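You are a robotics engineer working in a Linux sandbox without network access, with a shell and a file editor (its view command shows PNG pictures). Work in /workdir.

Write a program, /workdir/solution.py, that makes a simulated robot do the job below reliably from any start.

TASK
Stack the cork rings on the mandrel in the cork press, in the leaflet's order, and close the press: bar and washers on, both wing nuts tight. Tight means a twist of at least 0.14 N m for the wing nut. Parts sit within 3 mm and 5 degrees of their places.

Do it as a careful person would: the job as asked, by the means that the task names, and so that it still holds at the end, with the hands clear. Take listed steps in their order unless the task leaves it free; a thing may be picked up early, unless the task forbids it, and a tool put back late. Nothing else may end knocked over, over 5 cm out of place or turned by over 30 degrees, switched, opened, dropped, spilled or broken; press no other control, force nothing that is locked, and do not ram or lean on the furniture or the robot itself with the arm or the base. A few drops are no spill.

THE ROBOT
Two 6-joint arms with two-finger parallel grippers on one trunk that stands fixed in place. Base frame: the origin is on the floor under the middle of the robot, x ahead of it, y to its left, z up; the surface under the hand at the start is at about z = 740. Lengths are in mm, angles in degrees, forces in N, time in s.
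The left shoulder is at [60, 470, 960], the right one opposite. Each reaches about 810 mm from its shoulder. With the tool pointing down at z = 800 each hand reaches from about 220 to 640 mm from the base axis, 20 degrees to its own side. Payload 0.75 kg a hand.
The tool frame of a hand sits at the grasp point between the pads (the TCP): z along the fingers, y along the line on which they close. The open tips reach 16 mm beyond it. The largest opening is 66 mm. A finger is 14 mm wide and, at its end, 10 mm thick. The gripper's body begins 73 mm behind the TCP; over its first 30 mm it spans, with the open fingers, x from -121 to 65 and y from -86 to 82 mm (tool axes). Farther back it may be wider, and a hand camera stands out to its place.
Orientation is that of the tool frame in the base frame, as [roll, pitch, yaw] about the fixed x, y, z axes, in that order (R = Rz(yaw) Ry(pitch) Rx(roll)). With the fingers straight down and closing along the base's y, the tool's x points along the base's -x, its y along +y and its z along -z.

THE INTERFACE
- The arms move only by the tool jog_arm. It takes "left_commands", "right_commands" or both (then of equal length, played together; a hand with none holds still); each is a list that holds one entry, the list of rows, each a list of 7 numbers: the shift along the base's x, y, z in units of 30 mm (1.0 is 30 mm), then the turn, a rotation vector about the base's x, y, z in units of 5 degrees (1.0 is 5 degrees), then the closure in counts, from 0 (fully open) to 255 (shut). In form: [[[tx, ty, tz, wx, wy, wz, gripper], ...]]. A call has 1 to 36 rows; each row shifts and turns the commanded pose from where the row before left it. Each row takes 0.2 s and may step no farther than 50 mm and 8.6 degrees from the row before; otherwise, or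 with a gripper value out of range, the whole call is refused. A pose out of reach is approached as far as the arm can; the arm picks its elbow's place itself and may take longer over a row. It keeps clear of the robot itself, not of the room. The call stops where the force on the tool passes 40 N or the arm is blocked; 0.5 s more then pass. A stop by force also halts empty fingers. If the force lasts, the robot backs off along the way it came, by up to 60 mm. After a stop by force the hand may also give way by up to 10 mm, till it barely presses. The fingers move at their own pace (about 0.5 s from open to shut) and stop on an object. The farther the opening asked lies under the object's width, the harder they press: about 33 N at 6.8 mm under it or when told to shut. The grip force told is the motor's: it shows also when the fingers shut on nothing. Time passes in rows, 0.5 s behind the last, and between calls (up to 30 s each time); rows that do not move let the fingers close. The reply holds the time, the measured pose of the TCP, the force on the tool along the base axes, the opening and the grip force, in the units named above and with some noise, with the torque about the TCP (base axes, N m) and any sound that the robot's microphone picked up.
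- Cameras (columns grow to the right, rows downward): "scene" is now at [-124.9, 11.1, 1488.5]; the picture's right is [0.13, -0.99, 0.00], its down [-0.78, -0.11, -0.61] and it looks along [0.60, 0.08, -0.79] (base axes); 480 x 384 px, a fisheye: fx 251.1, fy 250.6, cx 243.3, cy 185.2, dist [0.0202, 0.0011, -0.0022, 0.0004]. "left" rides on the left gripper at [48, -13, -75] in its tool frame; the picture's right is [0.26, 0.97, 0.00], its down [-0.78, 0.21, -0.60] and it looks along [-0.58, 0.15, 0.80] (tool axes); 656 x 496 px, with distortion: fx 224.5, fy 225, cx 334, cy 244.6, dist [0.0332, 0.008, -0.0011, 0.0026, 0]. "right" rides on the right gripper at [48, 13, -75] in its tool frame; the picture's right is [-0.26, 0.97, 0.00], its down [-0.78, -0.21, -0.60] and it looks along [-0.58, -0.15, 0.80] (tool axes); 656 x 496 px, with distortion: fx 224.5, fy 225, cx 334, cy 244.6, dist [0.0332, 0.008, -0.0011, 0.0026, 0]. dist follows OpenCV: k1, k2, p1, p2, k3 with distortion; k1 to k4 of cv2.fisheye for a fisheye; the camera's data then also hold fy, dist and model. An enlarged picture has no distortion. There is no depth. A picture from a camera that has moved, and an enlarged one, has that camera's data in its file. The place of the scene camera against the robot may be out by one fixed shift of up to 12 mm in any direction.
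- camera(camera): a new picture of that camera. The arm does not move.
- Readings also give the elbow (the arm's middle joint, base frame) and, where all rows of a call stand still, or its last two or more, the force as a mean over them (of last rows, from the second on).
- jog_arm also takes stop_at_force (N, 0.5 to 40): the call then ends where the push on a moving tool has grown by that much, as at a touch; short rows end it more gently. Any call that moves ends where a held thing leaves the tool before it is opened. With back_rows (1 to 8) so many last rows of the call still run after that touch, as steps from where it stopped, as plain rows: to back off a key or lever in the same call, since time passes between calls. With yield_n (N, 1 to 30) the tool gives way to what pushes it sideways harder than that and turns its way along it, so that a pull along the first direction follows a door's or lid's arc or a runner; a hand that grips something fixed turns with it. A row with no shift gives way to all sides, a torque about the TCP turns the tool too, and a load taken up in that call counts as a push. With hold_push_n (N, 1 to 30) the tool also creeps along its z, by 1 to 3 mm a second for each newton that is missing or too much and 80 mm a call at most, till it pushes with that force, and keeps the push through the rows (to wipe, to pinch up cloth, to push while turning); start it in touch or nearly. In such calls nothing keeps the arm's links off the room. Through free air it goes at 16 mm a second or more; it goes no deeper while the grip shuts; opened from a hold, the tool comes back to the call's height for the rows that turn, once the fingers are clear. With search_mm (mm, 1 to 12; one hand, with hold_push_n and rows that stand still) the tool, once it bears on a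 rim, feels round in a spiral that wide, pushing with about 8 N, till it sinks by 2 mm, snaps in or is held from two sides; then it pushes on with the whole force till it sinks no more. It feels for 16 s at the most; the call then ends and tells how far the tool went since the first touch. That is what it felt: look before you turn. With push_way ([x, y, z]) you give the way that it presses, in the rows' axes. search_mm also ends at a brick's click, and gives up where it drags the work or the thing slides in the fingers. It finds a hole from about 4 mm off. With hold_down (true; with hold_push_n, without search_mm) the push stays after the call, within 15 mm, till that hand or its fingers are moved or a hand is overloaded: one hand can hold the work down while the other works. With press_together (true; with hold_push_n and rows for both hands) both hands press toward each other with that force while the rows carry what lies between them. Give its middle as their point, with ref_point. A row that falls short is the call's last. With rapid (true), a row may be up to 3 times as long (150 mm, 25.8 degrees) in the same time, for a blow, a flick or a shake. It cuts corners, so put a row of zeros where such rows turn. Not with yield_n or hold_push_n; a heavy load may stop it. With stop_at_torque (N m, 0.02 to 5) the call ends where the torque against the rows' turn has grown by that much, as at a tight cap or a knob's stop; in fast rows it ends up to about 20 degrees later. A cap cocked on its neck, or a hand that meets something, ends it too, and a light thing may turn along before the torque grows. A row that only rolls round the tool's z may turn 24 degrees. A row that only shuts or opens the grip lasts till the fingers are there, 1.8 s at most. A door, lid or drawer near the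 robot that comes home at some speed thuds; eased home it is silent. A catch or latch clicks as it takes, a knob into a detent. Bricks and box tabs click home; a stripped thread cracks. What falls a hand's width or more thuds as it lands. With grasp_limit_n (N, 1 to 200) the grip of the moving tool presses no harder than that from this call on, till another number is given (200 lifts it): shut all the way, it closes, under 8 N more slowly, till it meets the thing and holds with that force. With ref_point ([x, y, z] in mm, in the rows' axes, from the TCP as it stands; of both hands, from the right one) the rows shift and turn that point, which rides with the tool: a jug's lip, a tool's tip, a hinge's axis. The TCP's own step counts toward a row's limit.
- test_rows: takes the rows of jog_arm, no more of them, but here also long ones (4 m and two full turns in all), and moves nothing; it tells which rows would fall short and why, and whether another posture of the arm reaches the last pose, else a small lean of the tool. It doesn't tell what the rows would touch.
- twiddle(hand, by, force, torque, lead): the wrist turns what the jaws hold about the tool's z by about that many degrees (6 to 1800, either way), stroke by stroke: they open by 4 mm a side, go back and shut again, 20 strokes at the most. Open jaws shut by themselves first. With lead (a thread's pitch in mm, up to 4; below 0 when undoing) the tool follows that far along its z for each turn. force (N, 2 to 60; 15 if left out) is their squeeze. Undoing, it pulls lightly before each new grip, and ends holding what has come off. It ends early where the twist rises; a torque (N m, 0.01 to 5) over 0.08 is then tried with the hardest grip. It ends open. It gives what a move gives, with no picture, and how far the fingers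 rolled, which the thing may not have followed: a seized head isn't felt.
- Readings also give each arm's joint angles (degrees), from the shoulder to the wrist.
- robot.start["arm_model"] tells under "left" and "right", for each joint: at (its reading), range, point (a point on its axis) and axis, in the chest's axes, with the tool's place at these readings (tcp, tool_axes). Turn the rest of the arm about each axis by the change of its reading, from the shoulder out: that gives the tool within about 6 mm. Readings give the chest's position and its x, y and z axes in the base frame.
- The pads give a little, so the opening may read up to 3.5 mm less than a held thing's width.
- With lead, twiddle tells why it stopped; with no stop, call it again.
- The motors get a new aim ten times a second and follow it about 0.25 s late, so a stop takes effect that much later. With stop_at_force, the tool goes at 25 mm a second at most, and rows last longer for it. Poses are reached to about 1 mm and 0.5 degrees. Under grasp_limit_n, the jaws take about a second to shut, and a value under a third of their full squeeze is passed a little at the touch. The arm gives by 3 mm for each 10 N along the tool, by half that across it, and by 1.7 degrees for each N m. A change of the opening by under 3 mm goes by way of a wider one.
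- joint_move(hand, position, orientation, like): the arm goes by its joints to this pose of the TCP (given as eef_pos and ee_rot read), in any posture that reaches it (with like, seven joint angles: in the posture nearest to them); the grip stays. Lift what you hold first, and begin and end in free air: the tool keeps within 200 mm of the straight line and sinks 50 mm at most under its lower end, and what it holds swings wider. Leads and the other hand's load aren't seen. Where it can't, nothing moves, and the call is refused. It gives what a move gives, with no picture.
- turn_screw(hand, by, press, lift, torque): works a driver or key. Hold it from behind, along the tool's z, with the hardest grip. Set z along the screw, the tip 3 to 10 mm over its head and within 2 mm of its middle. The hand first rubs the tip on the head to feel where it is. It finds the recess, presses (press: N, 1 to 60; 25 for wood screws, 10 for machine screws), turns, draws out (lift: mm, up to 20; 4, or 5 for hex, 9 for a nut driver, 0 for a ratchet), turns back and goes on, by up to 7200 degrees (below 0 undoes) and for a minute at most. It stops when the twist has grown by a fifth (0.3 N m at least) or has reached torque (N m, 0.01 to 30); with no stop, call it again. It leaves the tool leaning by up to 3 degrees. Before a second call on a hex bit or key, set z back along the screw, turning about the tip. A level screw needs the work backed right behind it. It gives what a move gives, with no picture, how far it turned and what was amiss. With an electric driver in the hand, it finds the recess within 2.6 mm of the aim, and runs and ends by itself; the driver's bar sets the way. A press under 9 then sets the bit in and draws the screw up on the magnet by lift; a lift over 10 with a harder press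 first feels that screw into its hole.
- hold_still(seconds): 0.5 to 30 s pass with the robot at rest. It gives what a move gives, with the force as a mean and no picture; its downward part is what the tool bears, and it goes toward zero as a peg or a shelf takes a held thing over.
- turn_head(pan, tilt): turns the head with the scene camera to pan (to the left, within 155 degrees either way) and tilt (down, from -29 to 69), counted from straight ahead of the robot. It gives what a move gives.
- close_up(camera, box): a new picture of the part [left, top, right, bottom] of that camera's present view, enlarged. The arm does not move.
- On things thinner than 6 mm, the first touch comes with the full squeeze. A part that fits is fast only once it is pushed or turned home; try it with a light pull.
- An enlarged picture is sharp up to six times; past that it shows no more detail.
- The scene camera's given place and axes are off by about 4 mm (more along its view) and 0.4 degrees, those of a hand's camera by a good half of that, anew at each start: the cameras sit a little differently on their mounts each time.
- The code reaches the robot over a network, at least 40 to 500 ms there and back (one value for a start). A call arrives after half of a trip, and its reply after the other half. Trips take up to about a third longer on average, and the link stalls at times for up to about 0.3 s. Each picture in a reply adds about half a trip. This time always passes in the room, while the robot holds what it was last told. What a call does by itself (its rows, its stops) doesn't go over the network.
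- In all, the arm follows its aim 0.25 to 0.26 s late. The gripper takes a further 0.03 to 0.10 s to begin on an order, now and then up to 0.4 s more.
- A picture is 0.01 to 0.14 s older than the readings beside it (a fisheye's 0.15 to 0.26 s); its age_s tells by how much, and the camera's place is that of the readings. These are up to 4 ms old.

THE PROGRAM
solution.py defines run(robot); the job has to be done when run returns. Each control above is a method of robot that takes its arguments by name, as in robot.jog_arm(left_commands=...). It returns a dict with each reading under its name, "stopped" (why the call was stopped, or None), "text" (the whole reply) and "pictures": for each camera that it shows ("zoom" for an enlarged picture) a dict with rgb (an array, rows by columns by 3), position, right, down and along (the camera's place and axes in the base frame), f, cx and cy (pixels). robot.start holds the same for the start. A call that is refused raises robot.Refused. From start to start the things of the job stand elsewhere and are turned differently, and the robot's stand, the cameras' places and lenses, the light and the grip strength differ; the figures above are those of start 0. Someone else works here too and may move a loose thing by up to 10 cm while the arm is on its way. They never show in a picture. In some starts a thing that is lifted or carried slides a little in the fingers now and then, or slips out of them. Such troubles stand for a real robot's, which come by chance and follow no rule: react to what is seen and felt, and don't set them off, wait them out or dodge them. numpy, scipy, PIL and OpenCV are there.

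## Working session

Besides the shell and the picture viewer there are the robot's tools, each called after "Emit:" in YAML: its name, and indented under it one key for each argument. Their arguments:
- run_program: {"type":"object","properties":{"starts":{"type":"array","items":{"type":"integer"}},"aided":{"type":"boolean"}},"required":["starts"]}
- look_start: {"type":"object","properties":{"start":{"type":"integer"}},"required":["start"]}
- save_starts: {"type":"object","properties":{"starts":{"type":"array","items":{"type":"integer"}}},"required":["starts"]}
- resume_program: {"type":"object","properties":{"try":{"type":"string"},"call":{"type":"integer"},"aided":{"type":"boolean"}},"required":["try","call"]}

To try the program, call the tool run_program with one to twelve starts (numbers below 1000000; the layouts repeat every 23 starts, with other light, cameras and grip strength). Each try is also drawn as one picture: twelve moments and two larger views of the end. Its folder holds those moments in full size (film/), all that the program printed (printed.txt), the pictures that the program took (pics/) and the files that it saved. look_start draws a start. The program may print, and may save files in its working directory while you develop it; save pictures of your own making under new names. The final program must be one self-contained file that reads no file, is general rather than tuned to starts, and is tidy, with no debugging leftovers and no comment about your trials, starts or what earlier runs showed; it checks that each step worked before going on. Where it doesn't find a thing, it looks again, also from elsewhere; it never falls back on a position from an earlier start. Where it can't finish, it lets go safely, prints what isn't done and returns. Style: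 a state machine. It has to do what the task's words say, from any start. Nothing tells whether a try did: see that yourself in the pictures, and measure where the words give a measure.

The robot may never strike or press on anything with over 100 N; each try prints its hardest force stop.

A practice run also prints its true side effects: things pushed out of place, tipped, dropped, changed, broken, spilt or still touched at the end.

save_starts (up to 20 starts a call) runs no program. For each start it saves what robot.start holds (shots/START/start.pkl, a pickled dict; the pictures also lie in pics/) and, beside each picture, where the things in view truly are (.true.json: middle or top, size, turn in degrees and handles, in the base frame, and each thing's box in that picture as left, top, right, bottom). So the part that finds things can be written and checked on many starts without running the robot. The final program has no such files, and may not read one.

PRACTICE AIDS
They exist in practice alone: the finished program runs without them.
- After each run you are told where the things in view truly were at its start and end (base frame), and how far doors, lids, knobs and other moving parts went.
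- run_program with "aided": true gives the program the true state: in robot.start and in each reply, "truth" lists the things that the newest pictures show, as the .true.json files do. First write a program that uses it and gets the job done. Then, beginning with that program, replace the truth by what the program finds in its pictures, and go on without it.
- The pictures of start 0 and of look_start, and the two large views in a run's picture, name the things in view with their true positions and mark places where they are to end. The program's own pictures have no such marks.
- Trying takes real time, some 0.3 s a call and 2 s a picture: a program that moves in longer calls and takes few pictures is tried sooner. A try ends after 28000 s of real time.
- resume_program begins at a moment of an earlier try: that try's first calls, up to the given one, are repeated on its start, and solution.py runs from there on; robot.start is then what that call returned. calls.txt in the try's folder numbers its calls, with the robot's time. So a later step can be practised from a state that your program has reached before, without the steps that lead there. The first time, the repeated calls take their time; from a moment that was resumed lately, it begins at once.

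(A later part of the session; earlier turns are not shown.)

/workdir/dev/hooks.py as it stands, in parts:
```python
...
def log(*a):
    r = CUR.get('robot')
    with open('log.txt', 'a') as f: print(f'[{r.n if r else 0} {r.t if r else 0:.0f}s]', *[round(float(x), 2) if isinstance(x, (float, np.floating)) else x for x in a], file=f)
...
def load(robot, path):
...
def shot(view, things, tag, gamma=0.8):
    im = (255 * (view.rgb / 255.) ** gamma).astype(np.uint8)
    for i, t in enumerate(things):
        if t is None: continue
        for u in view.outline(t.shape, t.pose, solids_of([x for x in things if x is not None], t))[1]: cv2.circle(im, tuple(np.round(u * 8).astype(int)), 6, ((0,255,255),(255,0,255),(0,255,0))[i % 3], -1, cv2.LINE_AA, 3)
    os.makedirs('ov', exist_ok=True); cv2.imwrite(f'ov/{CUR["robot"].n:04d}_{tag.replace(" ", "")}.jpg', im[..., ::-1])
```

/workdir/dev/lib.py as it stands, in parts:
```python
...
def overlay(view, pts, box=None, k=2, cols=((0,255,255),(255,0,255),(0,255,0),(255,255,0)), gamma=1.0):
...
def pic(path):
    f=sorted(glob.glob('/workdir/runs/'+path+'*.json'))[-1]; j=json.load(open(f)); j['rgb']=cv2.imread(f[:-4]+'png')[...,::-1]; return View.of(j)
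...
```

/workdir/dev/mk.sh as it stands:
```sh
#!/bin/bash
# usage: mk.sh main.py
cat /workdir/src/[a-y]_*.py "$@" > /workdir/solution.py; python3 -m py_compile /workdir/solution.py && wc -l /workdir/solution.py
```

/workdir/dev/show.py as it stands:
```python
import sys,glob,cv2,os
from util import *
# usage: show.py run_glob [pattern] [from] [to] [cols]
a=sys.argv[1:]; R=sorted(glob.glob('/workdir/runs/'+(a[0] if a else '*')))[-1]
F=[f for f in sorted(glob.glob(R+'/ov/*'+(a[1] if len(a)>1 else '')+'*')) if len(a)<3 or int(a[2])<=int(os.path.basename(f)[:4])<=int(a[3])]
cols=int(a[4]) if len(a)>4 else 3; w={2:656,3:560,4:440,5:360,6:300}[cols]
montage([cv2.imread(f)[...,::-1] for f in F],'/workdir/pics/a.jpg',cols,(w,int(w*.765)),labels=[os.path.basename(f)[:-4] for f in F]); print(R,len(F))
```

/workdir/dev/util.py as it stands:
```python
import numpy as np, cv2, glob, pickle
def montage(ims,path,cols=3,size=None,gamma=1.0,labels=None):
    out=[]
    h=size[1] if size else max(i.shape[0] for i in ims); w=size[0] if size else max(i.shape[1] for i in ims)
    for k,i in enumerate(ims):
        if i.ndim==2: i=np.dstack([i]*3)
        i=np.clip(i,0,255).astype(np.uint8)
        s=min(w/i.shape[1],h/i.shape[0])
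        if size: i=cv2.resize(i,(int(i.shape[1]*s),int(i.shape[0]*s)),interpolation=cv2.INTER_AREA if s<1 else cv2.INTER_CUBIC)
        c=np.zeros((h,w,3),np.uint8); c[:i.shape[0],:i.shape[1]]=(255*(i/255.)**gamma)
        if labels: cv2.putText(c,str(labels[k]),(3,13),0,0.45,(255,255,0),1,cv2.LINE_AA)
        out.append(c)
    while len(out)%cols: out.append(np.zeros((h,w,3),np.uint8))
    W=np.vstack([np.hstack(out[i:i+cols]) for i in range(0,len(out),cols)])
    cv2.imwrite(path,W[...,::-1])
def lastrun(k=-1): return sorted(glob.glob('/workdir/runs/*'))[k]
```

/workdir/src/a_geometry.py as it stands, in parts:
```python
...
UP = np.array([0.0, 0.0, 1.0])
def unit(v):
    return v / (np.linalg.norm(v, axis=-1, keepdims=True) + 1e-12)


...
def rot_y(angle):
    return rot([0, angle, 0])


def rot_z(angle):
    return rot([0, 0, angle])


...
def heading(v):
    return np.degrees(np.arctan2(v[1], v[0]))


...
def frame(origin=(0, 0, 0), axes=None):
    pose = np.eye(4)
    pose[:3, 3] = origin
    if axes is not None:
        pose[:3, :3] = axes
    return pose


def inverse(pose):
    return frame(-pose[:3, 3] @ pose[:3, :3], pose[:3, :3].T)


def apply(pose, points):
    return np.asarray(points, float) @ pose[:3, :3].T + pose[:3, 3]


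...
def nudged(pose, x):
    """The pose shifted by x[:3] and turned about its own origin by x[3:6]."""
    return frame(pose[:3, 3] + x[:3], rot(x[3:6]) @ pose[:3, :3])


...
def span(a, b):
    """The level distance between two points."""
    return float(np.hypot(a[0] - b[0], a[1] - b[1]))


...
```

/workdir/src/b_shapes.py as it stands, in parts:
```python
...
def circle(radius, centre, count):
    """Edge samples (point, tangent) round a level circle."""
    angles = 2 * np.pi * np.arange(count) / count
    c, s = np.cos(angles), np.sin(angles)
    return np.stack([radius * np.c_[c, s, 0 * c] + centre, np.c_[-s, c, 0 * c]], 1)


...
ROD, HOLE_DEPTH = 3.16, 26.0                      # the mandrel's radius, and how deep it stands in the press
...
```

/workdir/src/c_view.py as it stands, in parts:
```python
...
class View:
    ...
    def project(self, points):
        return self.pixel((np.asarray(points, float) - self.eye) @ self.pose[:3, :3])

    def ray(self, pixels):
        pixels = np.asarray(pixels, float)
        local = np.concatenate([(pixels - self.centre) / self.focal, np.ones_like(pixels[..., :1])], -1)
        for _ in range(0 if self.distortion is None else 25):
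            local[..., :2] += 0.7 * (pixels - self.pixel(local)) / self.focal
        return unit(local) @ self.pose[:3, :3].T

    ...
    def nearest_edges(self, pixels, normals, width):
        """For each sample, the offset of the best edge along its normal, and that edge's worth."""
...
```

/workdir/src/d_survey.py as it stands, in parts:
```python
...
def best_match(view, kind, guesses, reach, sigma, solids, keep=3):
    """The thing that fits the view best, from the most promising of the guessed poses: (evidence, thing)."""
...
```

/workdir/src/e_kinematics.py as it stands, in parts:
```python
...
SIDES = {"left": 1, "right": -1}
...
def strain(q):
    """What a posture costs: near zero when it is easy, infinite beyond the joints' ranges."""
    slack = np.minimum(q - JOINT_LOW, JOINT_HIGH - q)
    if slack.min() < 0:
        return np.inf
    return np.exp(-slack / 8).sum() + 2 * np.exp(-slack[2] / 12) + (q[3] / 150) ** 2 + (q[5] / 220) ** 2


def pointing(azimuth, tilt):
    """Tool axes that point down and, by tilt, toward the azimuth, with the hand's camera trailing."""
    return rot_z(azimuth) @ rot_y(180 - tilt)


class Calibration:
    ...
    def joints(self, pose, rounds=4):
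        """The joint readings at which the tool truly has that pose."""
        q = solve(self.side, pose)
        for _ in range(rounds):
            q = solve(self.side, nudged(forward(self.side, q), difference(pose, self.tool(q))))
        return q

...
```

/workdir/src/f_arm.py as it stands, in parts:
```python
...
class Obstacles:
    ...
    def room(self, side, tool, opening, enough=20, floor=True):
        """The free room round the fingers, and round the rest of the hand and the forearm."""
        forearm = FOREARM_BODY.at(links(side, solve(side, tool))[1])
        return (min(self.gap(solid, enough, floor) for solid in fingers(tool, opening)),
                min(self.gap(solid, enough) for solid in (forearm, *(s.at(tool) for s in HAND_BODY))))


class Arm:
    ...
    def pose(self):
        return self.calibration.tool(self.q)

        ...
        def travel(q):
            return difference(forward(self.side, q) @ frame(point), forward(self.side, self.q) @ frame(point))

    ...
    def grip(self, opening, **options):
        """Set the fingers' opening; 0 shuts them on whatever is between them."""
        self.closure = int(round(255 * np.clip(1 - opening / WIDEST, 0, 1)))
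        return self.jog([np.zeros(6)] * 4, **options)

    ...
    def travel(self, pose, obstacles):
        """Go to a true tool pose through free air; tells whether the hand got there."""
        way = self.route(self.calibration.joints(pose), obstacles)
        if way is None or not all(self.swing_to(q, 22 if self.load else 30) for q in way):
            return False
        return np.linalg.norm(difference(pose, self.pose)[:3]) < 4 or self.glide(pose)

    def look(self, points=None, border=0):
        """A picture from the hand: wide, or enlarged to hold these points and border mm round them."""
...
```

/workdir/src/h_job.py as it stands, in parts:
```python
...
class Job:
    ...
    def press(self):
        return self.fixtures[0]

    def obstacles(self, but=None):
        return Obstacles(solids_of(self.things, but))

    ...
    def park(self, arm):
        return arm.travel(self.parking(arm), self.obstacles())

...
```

```bash
cd /workdir; cat $(ls -d runs/* | tail -1)/log.txt | cut -c1-200; python3 dev/show.py '*' '' 0 9999 5
```

```text
[44 0s] choose mandrel 1.43 ('right', 43) [ 462.07 -330.    836.03]
[47 114s] travel True
[48 114s] reg True [-1.49  2.43 -2.58 -0.22  0.95 -0.2 ]
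[49 114s] sight 0.74 [ 0.03  1.42 -0.89 -0.01  0.27  0.  ] [ 462.09 -328.58  835.15] 0.53
[51 121s] settle True [-0.58 -0.49  0.04 -0.11 -0.23 -0.14] [ 1.8 -0.3  2.7]
[52 121s] sight 0.62 [-0.56 -0.27  0.06 -0.04 -0.04  0.  ] [ 461.53 -328.86  835.21] 0.48
[52 121s] settle True [-0.03 -0.21 -0.03 -0.08 -0.19 -0.14] [ 1.8 -0.3  2.7]
[53 124s] gripped 4.4 33.4 [ 3.6 -2.4  4.3]
[54 126s] == checkpoint lifted
[54 126s] place 0.7 260
[57 141s] True
[58 141s] True [ 0.58  0.37  1.03  0.05  0.01 -0.03]
[58 141s] == checkpoint hover
[59 141s] inspect 0.9 [-0.04 -0.26 -1.56 -0.2   0.27 -0.  ] 4.4
[59 141s] mouth 0.5 [-0.2  -0.33 -0.15]
[59 141s] hover [ 1.47  1.75 18.08] [ -5.5 -11.    1.5] 4.4 tilt 0.37
[60 144s] near [0.7  1.35 5.98] [-3.5 -9.9  0.9]
[61 146s]   sink [0.39 0.82 3.  ] -> [1.47 1.63 4.88] miss [0.83 0.3 ] [-4.3 -5.5  1.9] 1.04
[62 147s]   sink [0.39 0.82 3.  ] -> [1.47 1.15 3.38] miss [1.03 0.23] [-2.6 -9.1  1.1] 1.0
[63 149s]   sink [0.39 0.82 3.  ] -> [0.5  1.03 2.33] miss [0.2 0.4] [-2.5 -4.8  1.5] 0.92
[64 151s]   sink [-0.52 -1.09 -4.  ] -> [ 0.06 -0.31 -2.3 ] miss [0.36 0.32] [-4.2 -7.9  2.3] 1.04
[65 153s]   sink [-0.  -0.  -8.3] -> [ 1.07 -0.63 -7.  ] miss [1.98 1.28] [-2.8 -4.4  2.4] 1.06
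[65 153s] == checkpoint entered
[65 153s] height 0.0
[66 155s] down [ 1.75 -0.54  0.45] [1.7 3.2 2.4]
[67 157s] home [ 2.91  0.39 -1.81] [0.3 0.8 4.7]
[69 160s] released [ 3.9  4.4 -0.5]
[71 162s] == checkpoint placed
[71 162s] choose burl 1.51 ('left', 43) [594.02 439.53 746.63]
[77 184s] travel True
[78 184s] reg True [ 2.6   0.79  1.37 -0.06 -0.47  0.28]
[79 184s] sight 0.66 [-1.39  2.17  1.02 -1.37 -0.05 -0.08] [592.64 441.69 747.64] 0.92
[82 192s] settle True [ 0.34 -0.89 -0.67 -0.07  0.07  0.19] [-4.9 -0.9  3.3]
[83 192s] sight 0.59 [-0.77 -0.1  -1.06 -0.09  0.02 -0.01] [591.86 441.59 746.58] 0.97
[84 193s] settle True [ 0.24 -0.78 -0.03  0.19  0.35 -0.34] [-9.  -2.5  3.1]
[85 195s] gripped 30.4 33.3 [-7.5 -2.5  2.5]
[86 197s] == checkpoint lifted
[86 197s] place 0.75 60
[88 210s] True
[89 210s] True [-1.74 -0.76  1.65 -0.23 -0.04 -0.1 ]
[89 210s] == checkpoint hover
[90 210s] inspect 0.5 [ 2.54  0.23 -0.22 -0.16 -0.49  0.08] 30.3
[90 210s] mouth 0.64 [4.08 1.04 0.  ]
[90 210s] hover [-5.93  0.69 19.86] [  6.1 -12.3   0. ] 30.3 tilt 0.8
[91 213s] near [-1.41 -1.76 13.84] [-4.5  6.8  0.1]
[92 215s]   sink [ 0.06 -0.13  3.  ] -> [ 2.06 -0.19  6.7 ] miss [1.92 0.1 ] [ 0.2 -1.   2.6] 1.34
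[93 217s]   sink [ 0.06 -0.13  3.  ] -> [1.31 0.69 2.26] miss [1.27 0.79] [-1.6  0.5  4.9] 1.38
[94 219s]   sink [ 0.06 -0.13  3.  ] -> [1.85 0.42 2.72] miss [1.8  0.54] [ 0.5 -3.   5.3] 1.38
[95 220s]   sink [ 0.06 -0.13  3.  ] -> [2.1  0.48 2.93] miss [2.04 0.61] [-1.4  1.6  5.1] 1.38
[96 222s]   sink [-0.08  0.18 -4.  ] -> [2.76 1.03 2.53] miss [2.71 1.14] [-2.9  2.9  5.7] 1.95
[97 224s]   sink [-0.08  0.18 -4.  ] -> [4.22 1.05 1.85] miss [4.18 1.13] [-2.1  3.7  9.4] 2.38
[98 226s]   sink [-0.08  0.18 -4.  ] -> [ 4.94  0.88 -0.26] miss [4.95 0.87] [-4.1  7.   9.8] 2.51
[99 228s]   sink [-0.08  0.19 -4.26] -> [ 4.88  1.51 -0.86] miss [4.89 1.47] [-2.6  5.4 11.6] 2.64
[100 230s]   sink [-0.1   0.21 -4.86] -> [ 5.57  1.03 -0.31] miss [5.57 1.02] [-1.   5.5 11.8] 2.78
[101 232s]   sink [-0.08  0.19 -4.31] -> [ 5.36  1.5  -0.83] miss [5.38 1.47] [-0.1  1.  13.4] 2.7
[102 232s] inspect 0.19 [-2.08 -0.05  0.6   1.16  2.81 -0.09] 29.7
[102 232s] sink [ 2.92  1.56 -0.47] [-0.1  1.  13.4] 29.7 tilt 2.42
[103 234s] up [ 1.35  0.9  10.81]
[104 235s] near [1.04 1.45 7.16] [ 4.9 -7.7  0. ]
[105 237s]   sink [ 0.11 -0.23  3.  ] -> [0.7  0.12 6.31] miss [0.48 0.6 ] [ 1.4 -2.   1.6] 1.4
[106 239s]   sink [ 0.11 -0.23  3.  ] -> [ 0.53 -0.64  4.78] miss [ 0.36 -0.28] [ 1.7 -1.8  4.1] 1.63
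[107 241s]   sink [-0.14  0.3  -4.  ] -> [-0.02 -0.61 -0.14] miss [-0.01 -0.62] [-0.7  2.1  3.6] 2.1
[108 243s]   sink [-0.15  0.31 -4.14] -> [ 1.11 -0.52 -0.04] miss [ 1.11 -0.52] [-1.3  2.3  6.7] 2.38
[109 245s]   sink [-0.14  0.31 -4.04] -> [ 3.15 -0.22 -0.43] miss [ 3.17 -0.25] [ 2.7 -4.6  7.7] 2.55
[110 246s]   sink [-0.16  0.34 -4.43] -> [ 2.34 -0.81 -1.3 ] miss [ 2.39 -0.91] [-0.9  4.5  7.1] 2.68
[111 248s]   sink [-0.19  0.4  -5.3 ] -> [ 1.98 -0.29 -3.98] miss [ 2.12 -0.59] [-2.2  4.2  7.3] 2.61
[112 250s]   sink [-0.   -0.   -9.98] -> [ 2.57 -1.4  -4.68] miss [ 2.74 -1.76] [-0.6 -2.2  9.2] 2.88
[113 252s]   sink [ -0.    -0.   -10.68] -> [ 3.35 -1.73 -5.13] miss [ 3.53 -2.12] [-3.3  5.4  9.5] 3.12
[114 254s]   sink [ -0.    -0.   -11.13] -> [ 2.4  -2.35 -5.52] miss [ 2.6  -2.77] [ 0.5 -0.6 11.1] 3.43
[115 254s] inspect 0.3 [-2.39 -0.07  0.71 -0.12  0.79 -0.01] 29.7
[115 254s] sink [-0.13 -2.4  -5.01] [ 0.5 -0.6 11.1] 29.7 tilt 3.63
[116 257s] up [ 1.18 -0.11 15.05]
[117 258s] near [-0.12  0.36 10.5 ] [ 2.4 -4.7  2.7]
[118 261s]   sink [ 0.11 -0.25  3.  ] -> [ 0.83 -0.28  9.06] miss [0.49 0.48] [ 0.6 -0.3  2.8] 1.54
[119 263s]   sink [ 0.11 -0.25  3.  ] -> [-0.07 -0.65  2.72] miss [-0.18 -0.42] [-0.5  4.1  1.5] 1.54
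[120 265s]   sink [-0.15  0.34 -4.  ] -> [ 0.1   0.73 -0.86] miss [0.14 0.65] [-1.7  3.   4.4] 1.9
[121 266s]   sink [-0.18  0.41 -4.86] -> [-0.04 -0.99 -3.88] miss [ 0.1  -1.32] [-3.8  8.   4.1] 1.82
[122 268s]   sink [-0.   -0.   -9.88] -> [ 0.8  -0.68 -4.37] miss [ 0.96 -1.04] [-6.6  9.4  7.1] 2.11
[123 270s]   sink [ -0.    -0.   -10.37] -> [-0.06 -1.35 -4.83] miss [ 0.12 -1.76] [ 0.5 -2.1 10.1] 2.5
[124 272s]   sink [ -0.    -0.   -10.83] -> [ 0.94 -1.01 -5.78] miss [ 1.16 -1.5 ] [-2.5  5.1 10.7] 2.89
[125 274s]   sink [ -0.    -0.   -11.78] -> [ 1.3  -1.59 -6.4 ] miss [ 1.54 -2.13] [-2.   2.5 13.8] 3.06
[126 276s]   sink [ -0.   -0.  -12.4] -> [ 0.72 -2.13 -6.92] miss [ 0.98 -2.71] [-2.2  3.8 13. ] 3.32
[127 276s] inspect 0.32 [-0.56  0.02 -0.    0.12  2.37 -0.01] 29.7
[127 276s] sink [-0.08 -2.08 -6.91] [-2.2  3.8 13. ] 29.7 tilt 1.71
[128 279s] up [ 0.68 -1.15 13.39]
[129 280s] near [-0.62  1.05  7.64] [ 2.2 -4.1  0.7]
[130 282s]   sink [ 0.12 -0.26  3.  ] -> [ 0.38 -0.51  6.57] miss [0.13 0.06] [ 1.3 -0.8  0.6] 1.37
[131 284s]   sink [ 0.12 -0.26  3.  ] -> [-0.49  0.16  5.65] miss [-0.71  0.65] [-1.6  4.2  0.9] 1.73
[132 286s]   sink [ 0.12 -0.26  3.  ] -> [-0.11 -0.51  4.14] miss [-0.27 -0.14] [ 0.7 -0.1  3.1] 1.82
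[133 288s]   sink [-0.16  0.35 -4.  ] -> [0.55 0.3  0.18] miss [0.55 0.32] [-1.3  0.5  5.2] 2.24
[134 290s]   sink [-0.16  0.35 -4.  ] -> [-0.44  0.55 -1.82] miss [-0.37  0.39] [-1.7  3.5  5.9] 2.55
[135 292s]   sink [-0.   -0.   -7.82] -> [ 1.38 -0.69 -3.76] miss [ 1.52 -1.01] [-1.4  2.5  8.8] 2.79
[136 294s]   sink [-0.   -0.   -9.76] -> [ 1.02 -1.02 -5.4 ] miss [ 1.23 -1.49] [-2.9  6.1  9.9] 3.07
[137 296s]   sink [ -0.   -0.  -11.4] -> [ 0.01 -1.57 -8.01] miss [ 0.32 -2.27] [-4.5  8.2 10.5] 3.14
[137 296s] == checkpoint entered
[137 296s] height 11.54
[138 298s] down [ -3.4   -1.55 129.51] [ 2.5 -2.6 10.4]
[140 300s] released [-0.4  1.9  2.2]
[142 302s] == checkpoint placed
[142 302s] choose burl 1.41 ('left', 43) [328.81  70.5  746.84]
[145 312s] travel True
[146 312s] reg True [ 0.55  0.06 -0.58  0.09  0.02  0.06]
[147 312s] sight 0.68 [-2.97 -0.23  1.14 -0.02  0.54 -0.02] [325.84  70.27 747.99] 0.7
[148 318s] settle True [-0.08  0.98 -0.02  0.38 -0.02  0.01] [-3.4  7.7  3.9]
[149 318s] sight 0.57 [ 0.76  0.09 -0.23 -0.18 -0.36 -0.04] [326.6   70.36 747.76] 0.97
[150 320s] settle True [ 0.11 -0.48 -0.46  0.05  0.32  0.04] [-3.3  6.4  3.6]
[151 322s] gripped 29.6 33.2 [-2.5  6.4  3.1]
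[152 324s] == checkpoint lifted
[152 324s] place 0.6 340
[154 330s] True
[155 330s] True [-0.11 -0.14 -0.61 -0.11  0.27  0.14]
[155 330s] == checkpoint hover
[156 330s] inspect 0.46 [ 1.99  0.37 -0.46 -0.15 -0.23  0.33] 29.6
[156 330s] mouth 0.8 [2.49 5.13 0.  ]
[156 330s] hover [-0.41 -3.77 16.29] [-5.9  8.5  0.2] 29.6 tilt 1.4
[157 333s] near [ 0.02 -2.17  7.03] [ 5.4 -9.8  0.6]
[158 335s]   sink [ 0.07 -0.14  3.  ] -> [-1.19  1.    3.11] miss [-1.26  1.15] [ 0.9 -0.9  3.3] 1.21
[159 336s]   sink [ 0.07 -0.14  3.  ] -> [-1.14 -0.07  2.27] miss [-1.19  0.04] [-1.9  2.1  1.8] 1.18
[160 338s]   sink [ 0.07 -0.14  3.  ] -> [-0.34 -0.08  1.39] miss [-0.37 -0.02] [-1.9  3.1  1.4] 1.08
[161 340s]   sink [-0.09  0.19 -4.  ] -> [-1.05 -0.56 -3.83] miss [-0.96 -0.75] [-3.1  3.   2.3] 1.24
[162 342s]   sink [-0.   -0.   -9.83] -> [-0.25 -1.53 -8.78] miss [-0.05 -1.95] [-1.   1.   0.9] 1.27
[162 342s] == checkpoint entered
[162 342s] height 11.44
[163 346s] down [-3.4  -3.45 13.  ] [ 2.9 -2.9  3.6]
[165 348s] released [ 0.5 -0.1  1.2]
[167 351s] == checkpoint placed
[167 351s] choose red 1.36 ('left', 43) [320.34 128.13 743.15]
[171 370s] travel True
[172 370s] reg True [ 0.37 -0.4  -0.24  0.16  0.05 -0.21]
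[173 370s] sight 0.77 [ 0.72  2.13  1.77 -0.57  1.5  -0.03] [321.06 130.26 744.93] 0.42
[178 381s] settle True [-0.63  0.39 -0.43  0.07  0.16  0.41] [ 1.1 -0.4 -4.1]
[179 381s] sight 0.62 [-0.   -0.29 -0.36 -0.08  0.17 -0.  ] [321.06 129.97 744.56] 0.59
[179 381s] settle True [-0.67  0.66 -0.05  0.15 -0.    0.41] [ 1.1 -0.4 -4.1]
[180 383s] gripped 29.8 33.3 [ 2.5 -0.8 -0.5]
[181 385s] == checkpoint lifted
[181 385s] place 0.79 130
[184 398s] True
[185 398s] True [-0.35  0.05 -0.14  0.09  0.03 -0.01]
[185 398s] == checkpoint hover
[186 398s] inspect 0.7 [ 0.02 -0.25  0.26 -0.15  0.28  0.05] 29.8
[186 398s] mouth 0.58 [3.96 0.32 0.  ]
[186 398s] hover [-3.48 -1.78 18.65] [-5.8 11.2 -1.8] 29.8 tilt 0.32
[187 401s] near [-0.01  0.87  6.77] [ 0.2 -3.4  3.9]
[188 403s]   sink [ 0.06 -0.13  3.  ] -> [0.12 0.66 2.82] miss [0.07 0.78] [-0.5  2.2  2.2] 0.97
[189 405s]   sink [-0.08  0.18 -4.  ] -> [ 2.14 -1.16  2.94] miss [ 2.08 -1.03] [ 2.2 -3.3  7.6] 1.57
[190 407s]   sink [ 0.06 -0.13  3.  ] -> [ 1.57 -0.57  2.62] miss [ 1.52 -0.46] [-1.4  4.1  4.3] 1.57
[191 408s]   sink [ 0.06 -0.13  3.  ] -> [ 1.96 -0.71  2.38] miss [ 1.91 -0.61] [-1.   3.5  5.1] 1.37
[192 410s]   sink [-0.08  0.18 -4.  ] -> [ 2.54 -1.37  2.81] miss [ 2.49 -1.25] [-2.5  6.4  7.2] 1.76
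[193 412s]   sink [-0.08  0.18 -4.  ] -> [ 2.33 -1.51  2.79] miss [ 2.28 -1.38] [-2.1  3.  10.5] 2.16
[194 414s]   sink [-0.08  0.18 -4.  ] -> [ 3.52 -1.23  1.54] miss [ 3.49 -1.16] [-1.5  2.9 12.1] 2.36
[195 416s]   sink [-0.08  0.18 -4.  ] -> [ 4.13 -1.81  1.96] miss [ 4.09 -1.72] [-0.4  0.2 12. ] 2.51
[196 418s]   sink [-0.08  0.18 -4.  ] -> [ 4.3  -0.48  1.59] miss [ 4.27 -0.41] [-2.7  6.  13.2] 2.69
[197 420s]   sink [-0.08  0.18 -4.  ] -> [ 4.11 -0.65  1.82] miss [ 4.08 -0.57] [-1.4 -0.3 14.3] 2.86
[198 420s] inspect 0.19 [ 1.97  0.24 -1.    1.31 -0.6   0.  ] 29.7
[198 420s] sink [ 6.26 -0.35  1.06] [-1.4 -0.3 14.3] 29.7 tilt 8.07
[199 422s] up [ 0.14 -0.94 10.59]
[200 424s] near [-0.51 -0.47  8.12] [  6.7 -11.2  -0.6]
[201 426s]   sink [ 0.1  -0.22  3.  ] -> [1.16 0.58 7.41] miss [0.93 1.12] [0.3 0.  2.2] 1.48
[202 427s]   sink [ 0.1  -0.22  3.  ] -> [1.53 0.46 3.87] miss [1.41 0.74] [0.2 0.9 2.5] 1.53
[203 429s]   sink [ 0.1  -0.22  3.  ] -> [-0.12  0.49  1.32] miss [-0.16  0.59] [-1.5  2.   1. ] 1.41
[204 431s]   sink [-0.13  0.29 -4.  ] -> [ 0.36 -0.07 -3.64] miss [ 0.47 -0.34] [-2.5  5.6  0.6] 1.46
[205 433s]   sink [-0.   -0.   -9.64] -> [ 0.57 -0.35 -4.39] miss [ 0.72 -0.67] [-2.2  4.7  3.2] 1.97
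[206 435s]   sink [ -0.    -0.   -10.39] -> [ 1.29  0.11 -8.21] miss [ 1.55 -0.49] [-3.6  7.7  4.8] 2.06
[206 435s] == checkpoint entered
[206 435s] height 0.0
[207 439s] down [-4.45  1.28  1.58] [0.  0.2 5.6]
[208 442s] home [-2.65 -0.34  0.58] [-1.   1.5 11.8]
[210 444s] released [ 0.2 -1.6  1.9]
[212 446s] == checkpoint placed
/workdir/runs/019_start1 24
```

View /workdir/pics/a.jpg

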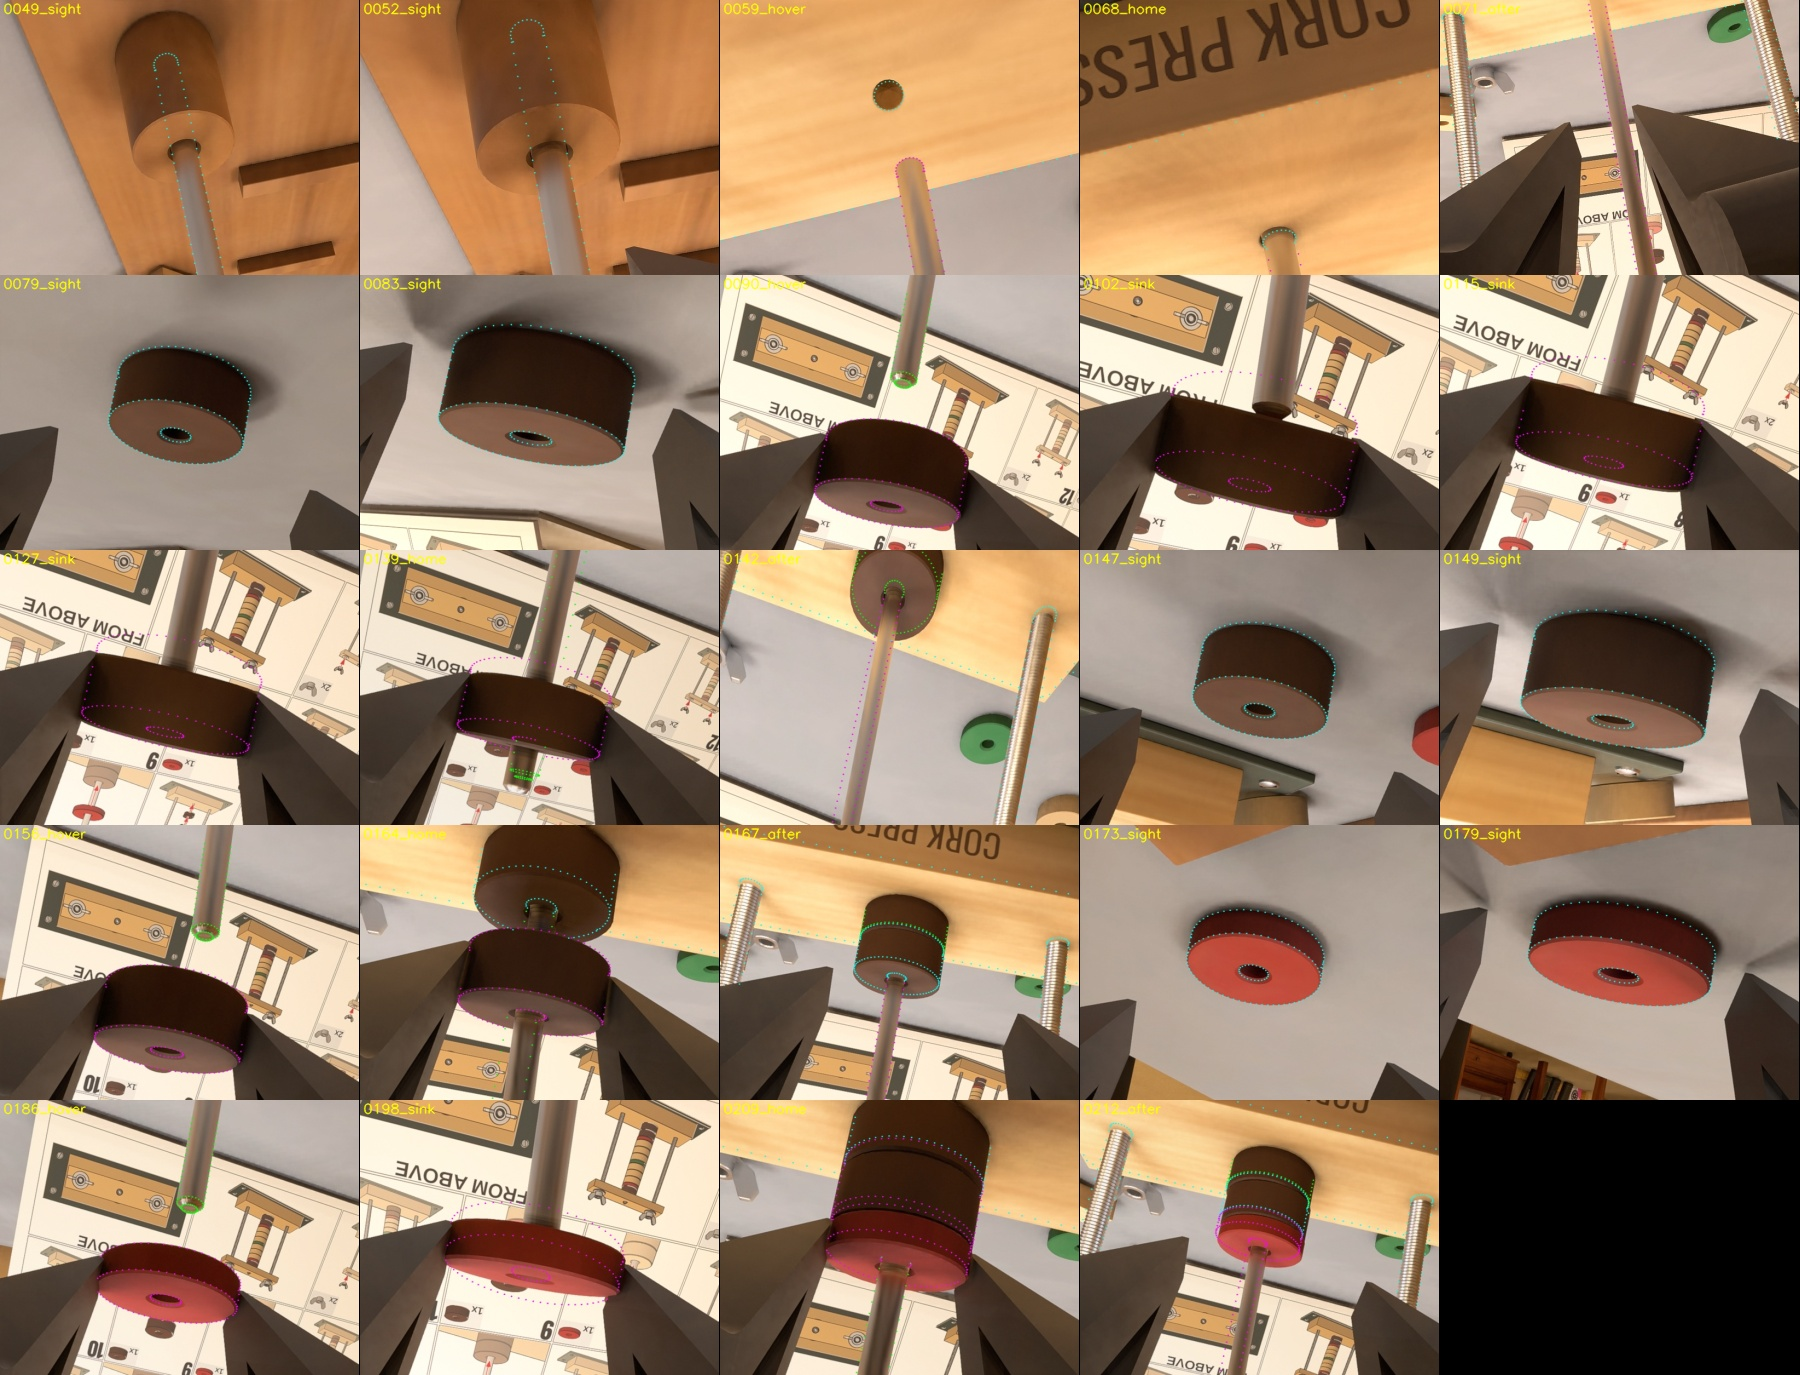

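```bash
cd /workdir
python3 - <<'E'
import sys; sys.path.insert(0,'dev')
from util import *
import cv2,glob
F=sorted(glob.glob('runs/019_start1/pics/*zoom*.png')); print([f[-12:-9] for f in F])
ims=[cv2.imread(F[k])[...,::-1] for k in (6,19,16,20)]
ims=[cv2.resize((255*(i/255.)**.6).astype('uint8')[60:460,90:590],None,fx=1.8,fy=1.8,interpolation=cv2.INTER_CUBIC) for i in ims]
montage(ims,'/workdir/pics/a.jpg',2,(900,720))
E
```

```text
['066', '070', '078', '089', '093', '103', '107', '116', '130', '144', '158', '171', '174', '180', '182', '190', '199', '202', '209', '215', '223', '236', '248', '251']
```

View /workdir/pics/a.jpg

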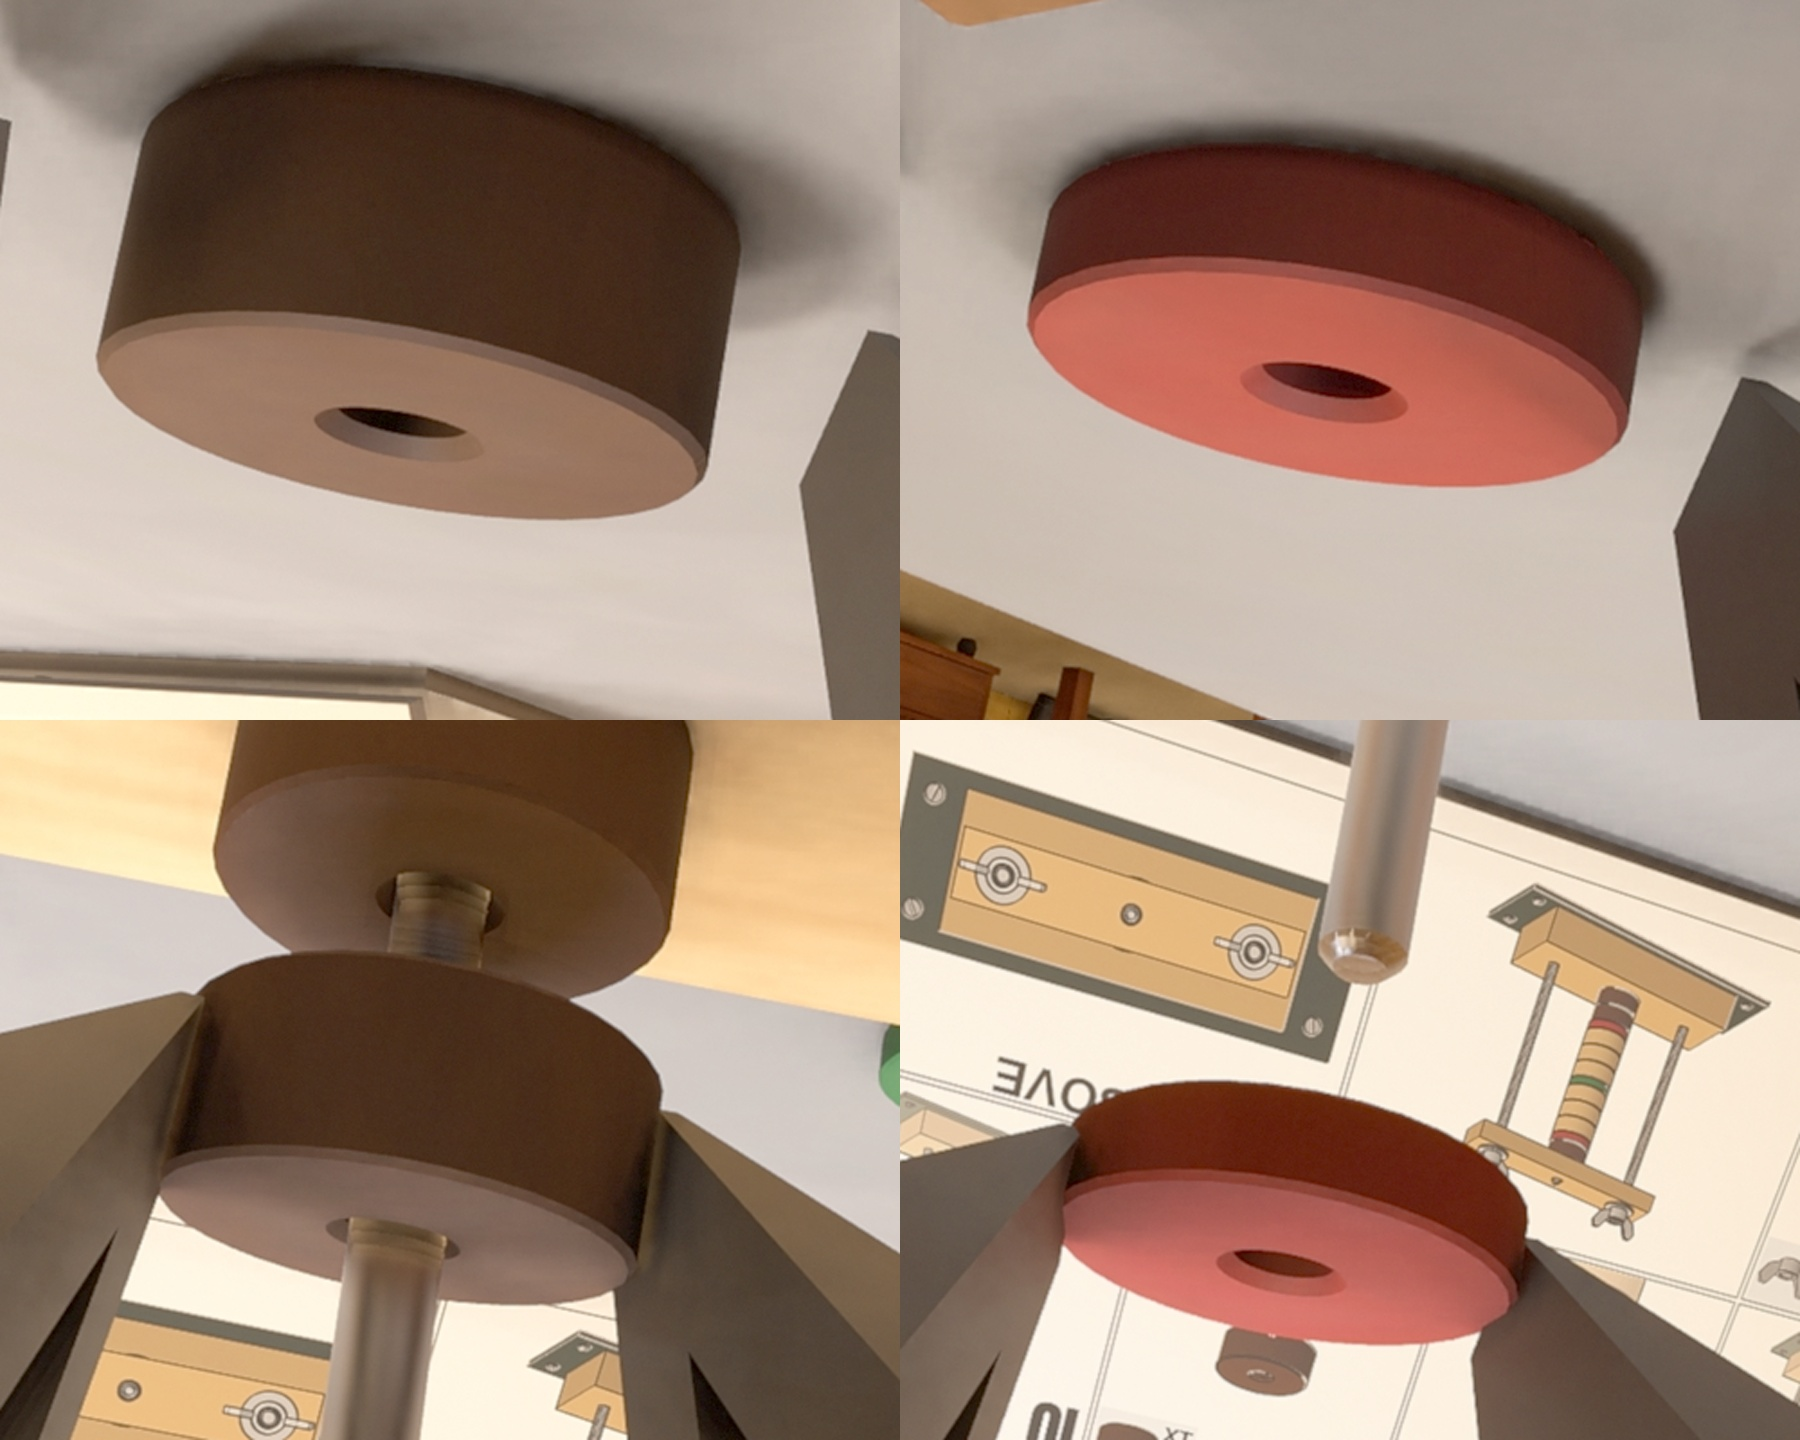

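```bash
cd /workdir; export OMP_NUM_THREADS=1 OPENBLAS_NUM_THREADS=1; cat > dev/h1.py <<'E'
from lib import *
from scipy.optimize import least_squares
def rims(p):
    R,H,c,b,e=p
    return [(R-c,H/2),(R,H/2-c),(R,-H/2+c),(R-c,-H/2),(b,H/2),(b-e,H/2-e)]
def pts(p,eye):
    L=[circle(r,[0,0,z],72) for r,z in rims(p)]
    R,H,c=p[:3]; d=span(eye,[0,0]); 
    for s in (-1,1):
        q=rot_z(heading(eye)+s*np.degrees(np.arccos(R/d)))[:,0]*R
        L.append(np.array([[q+z*UP,UP] for z in np.linspace(-H/2+1,H/2-1,10)]))
    return np.concatenate(L)
ims=[]
for name,kind,place in (('103','burl',[592.6,441.7,747.6]),('107','burl',[591.9,441.6,746.6]),('180','burl',[325.8,70.3,748]),('182','burl',[326.6,70.4,747.8]),('209','red',[321,130.2,744.9]),('215','red',[321,130,744.6])):
    v=pic(f'019_start1/pics/{name}_zoom')
    g=v.eye+v.ray([328,248])*(135 if name in('103','180','209') else 95)
    ev,t=best_match(v,kind,[frame(g)],15,[9,9,9,5,5,1],())
    p=np.array([15.5,12.7 if kind=='burl' else 6.2,.5,4.35,.9]); pose=t.pose
    for w in (5,3,2,1.5,1.5):
        eye=apply(inverse(pose),v.eye); E=pts(p,eye); n=72
        out=unit(E[:,0]*[1,1,0]); to=unit(eye-E[:,0]); f=(out*to).sum(1); up=to[:,2]
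        k=np.arange(len(E))//n
        vis=np.select([k==0,k==1,k==2,k==3,k==4,k==5],[f<2,f+up>0.1,f>0.1,f-up>0.1,f<2,(f<up-.1)],True)
        px=v.project(apply(pose,E[vis,0])); tn=unit(v.project(apply(pose,E[vis,0]+.1*E[vis,1]))-px); nm=tn[:,::-1]*[-1,1]
        off,wo=v.nearest_edges(px,nm,w)
        def res(x):
            pp=np.r_[15.5,x[5:]]; P=v.project(apply(nudged(pose,np.r_[x[:5],0]),pts(pp,eye)[vis,0]))
            return np.sqrt(wo)*(((P-px)*nm).sum(1)-off)
        r=least_squares(res,np.r_[np.zeros(5),p[1:]],loss='cauchy',f_scale=w*.3); pose=nudged(pose,np.r_[r.x[:5],0]); p=np.r_[15.5,r.x[5:]]
    print(name,p,np.median(np.abs(r.fun)),'dist',np.linalg.norm(pose[:3,3]-v.eye),'old',np.linalg.norm(t.place-v.eye))
    ims.append(overlay(v,[v.project(apply(pose,pts(p,eye)[vis,0]))],(128,98,528,398),1.5,gamma=.6))
montage(ims,'/workdir/pics/a.jpg',3,(600,450))
E
cd dev; python3 h1.py
```

```text
103 [15.5  12.59 -0.    3.85  0.52] 0.20047795246846986 dist 138.49659633359624 old 138.22163540233055
107 [15.5  12.79  0.45  3.85  0.68] 0.2922240927984119 dist 96.88799557132086 old 96.29863570201364
180 [15.5  12.45  0.51  4.32  0.98] 0.16868503604229557 dist 139.4302446727592 old 139.89808778956677
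182 [15.5  12.73  0.45  4.16  0.93] 0.2201036893278088 dist 95.18681012989963 old 95.60485426606097
209 [15.5   6.27  0.5   4.34  0.98] 0.15471858464737803 dist 139.80667552820418 old 140.12090032260963
215 [15.5   6.32  0.49  4.62  1.01] 0.2818368638333234 dist 99.60767860438457 old 97.12101071761433
```

```bash
cd /workdir; python3 - <<'E'
import json,glob,collections
S=collections.defaultdict(collections.Counter)
for f in glob.glob('shots/*/pics/*.true.json')+glob.glob('start0/pics/*.true.json'):
    for t in json.load(open(f))['things']:
        if 'ring' in t['name'] and 'board' not in t['name']: continue
        S[t['name']][(tuple(t.get('size',())),tuple(t.get('foot_top_z',())) if t.get('tilt',0)==0 else None, str(t.get('handles'))[:0])]+=1
for k,v in S.items(): print(k,v.most_common(4))
E
grep -o "cork press[^;]*;" -r runs/*/printed.txt runs/*/*.txt 2>/dev/null | head -3; ls runs/019_start1; sed -n 1,48p dev/b2.py | cut -c1-200 | head -5
```

```text
steel mandrel [(((6.0, 6.0, 176.0), (748.0, 924.0), ''), 66)]
press bar [(((156.0, 30.0, 14.0), None, ''), 30), (((156.0, 30.0, 14.0), (740.0, 754.0), ''), 27), (((156.0, 30.0, 14.0), (748.0, 762.0), ''), 9), (((156.0, 30.0, 14.0), (756.0, 770.0), ''), 3)]
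wide washer [(((23.0, 23.0, 2.0), (740.0, 742.0), ''), 93), (((23.0, 23.0, 2.0), None, ''), 18), (((23.0, 23.0, 2.0), (748.0, 750.0), ''), 12)]
wing nut [(((38.0, 14.0, 19.0), (740.0, 759.0), ''), 30), (((38.0, 14.0, 19.0), None, ''), 3)]
calls.txt
ck
film
film.png
log.txt
ov
pics
printed.txt
solution.py
from b1 import *
from scipy.optimize import least_squares
D=dict(pl=38,pw=105,ph=4,bl=30,bw=80,bh=30,sy=58,sr=4,sh=186,hr=3.2,scx=24,scy=93,scr=3.4,
 rl=98,rw=120,rh=8,gx=66,gy=60,gr=8.8,gh=13,
 ql=98,qw=105,qh=8,ix0=1,ix1=47,iy0=55,iy1=-15,iw=4,ih=15.5,nx=-54,ny0=75,ny1=29.3,nr=7,nh=12.5,mx=67,my=-70.5,mr=13,mh=35)
```

```bash
cd /workdir; cat > dev/x4.py <<'E'
def eye_pose(arm, target, azimuth, elevation, distance):
    axes = pointing(azimuth, max(90 - elevation - 15, 0))
    eye = target - distance * (rot_z(azimuth) @ rot_y(elevation))[:, 0]
    return frame(eye - axes @ arm.calibration.mount[:3, 3], axes)
def run(robot):
    job = load(robot, '019_start1/ck/0212*'); robot = job.robot; out = []
    c = job.press.place + 100 * UP
    for side in ('left', 'right'):
        arm = job.arms[side]; s = SIDES[side]; arm.grip(66)
        for az, el, d in ((-25, 20, 250), (-55, 30, 280), (-5, 35, 240), (-40, 55, 280), (-75, 25, 280)):
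            pose = eye_pose(arm, c, s * az, el, d)
            if strain(arm.calibration.joints(pose)) > 5: log('skip'); continue
            if not arm.travel(pose, job.obstacles()): log('fail'); continue
            v = arm.look(np.concatenate([x.corners for x in job.press.solids]), 5)
            out.append(('press', side, arm.q, v.pose, v.focal, v.centre, v.rgb, arm.opening)); shot(v, [job.press], 'press')
        if side == 'right':
            for t in job.loose:
                if t.kind in ('bar', 'nut', 'washer'):
                    for az, el in ((70, 55), (20, 35)):
                        pose = eye_pose(arm, t.place, az, el, 190 if t.kind == 'bar' else 150)
                        if strain(arm.calibration.joints(pose)) > 5 or min(job.obstacles().room(side, pose, 66)) < 8: log('skip'); continue
                        if not arm.travel(pose, job.obstacles()): log('fail'); continue
                        v = arm.look([t.place], 85 if t.kind == 'bar' else 28)
                        out.append((t.kind, t.pose, arm.q, v.pose, v.focal, v.centre, v.rgb, arm.opening)); shot(v, [t], t.kind)
        job.park(arm)
    pickle.dump((job.press.pose, out), open('views.pkl', 'wb'))
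E
dev/mk.sh dev/hooks.py dev/x4.py
```

```text
1558 /workdir/solution.py
```

Emit:
resume_program:
  try: "019_start1"
  call: 212

```text
start 1: the program ran to its end; ended at 544 s after 47 calls; force stops 0; side effects: none; picture: runs/020_start1/film.png
truly, at the start (base frame, mm): burl cork ring middle [591.0, 445.0, 746.0], turned -141.0 degrees; burl cork ring middle [327.0, 75.0, 746.0], turned 105.0 degrees; trim cork ring middle [318.0, 133.0, 743.0], turned -108.0 degrees; plain cork ring middle [270.0, 236.0, 746.0], turned -123.0 degrees; plain cork ring middle [461.0, 520.0, 746.0], turned 109.0 degrees; plain cork ring middle [340.0, 275.0, 757.0], turned -125.0 degrees; trim cork ring middle [514.0, 100.0, 743.0], turned 40.0 degrees; plain cork ring middle [424.0, 126.0, 750.0], turned -13.0 degrees; plain cork ring middle [552.0, 176.0, 746.0], turned 104.0 degrees; plain cork ring middle [319.0, 469.0, 746.0], turned -150.0 degrees; trim cork ring middle [569.0, 304.0, 743.0], turned -55.0 degrees; burl cork ring middle [474.0, 390.0, 758.0], turned 86.0 degrees; steel mandrel middle [460.0, -324.0, 836.0], turned 97.0 degrees; press bar middle [504.0, -145.0, 752.0], turned 47.0 degrees; wide washer middle [385.0, -373.0, 746.0], turned -90.0 degrees; wide washer middle [333.0, -96.0, 741.0], turned 90.0 degrees
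truly, at the end (base frame, mm): burl cork ring middle [425.0, 20.0, 776.0], turned -89.0 degrees; burl cork ring middle [424.0, 21.0, 789.0], turned 77.0 degrees; trim cork ring middle [635.0, 115.0, 743.0], turned -149.0 degrees; plain cork ring middle [270.0, 236.0, 746.0], turned -123.0 degrees; plain cork ring middle [461.0, 520.0, 746.0], turned 109.0 degrees; plain cork ring middle [340.0, 275.0, 757.0], turned -125.0 degrees; plain cork ring middle [424.0, 126.0, 750.0], turned -13.0 degrees; plain cork ring middle [552.0, 176.0, 746.0], turned 104.0 degrees; plain cork ring middle [319.0, 469.0, 746.0], turned -150.0 degrees; trim cork ring middle [569.0, 304.0, 743.0], turned -55.0 degrees; burl cork ring middle [474.0, 390.0, 758.0], turned 86.0 degrees; steel mandrel middle [423.0, 22.0, 832.0], turned -3.0 degrees; press bar middle [504.0, -145.0, 752.0], turned 47.0 degrees; wide washer middle [385.0, -374.0, 746.0], turned -89.0 degrees; wide washer middle [333.0, -96.0, 741.0], turned 90.0 degrees; wing nut middle [306.0, -59.0, 749.0], turned -5.0 degrees
```

```bash
cd /workdir; cat $(ls -d runs/* | tail -1)/log.txt | cut -c1-200; python3 dev/show.py '*' '' 0 9999 5
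```

```text
[231 485s] skip
[241 502s] skip
[254 532s] skip
[257 538s] skip
/workdir/runs/020_start1 16
```

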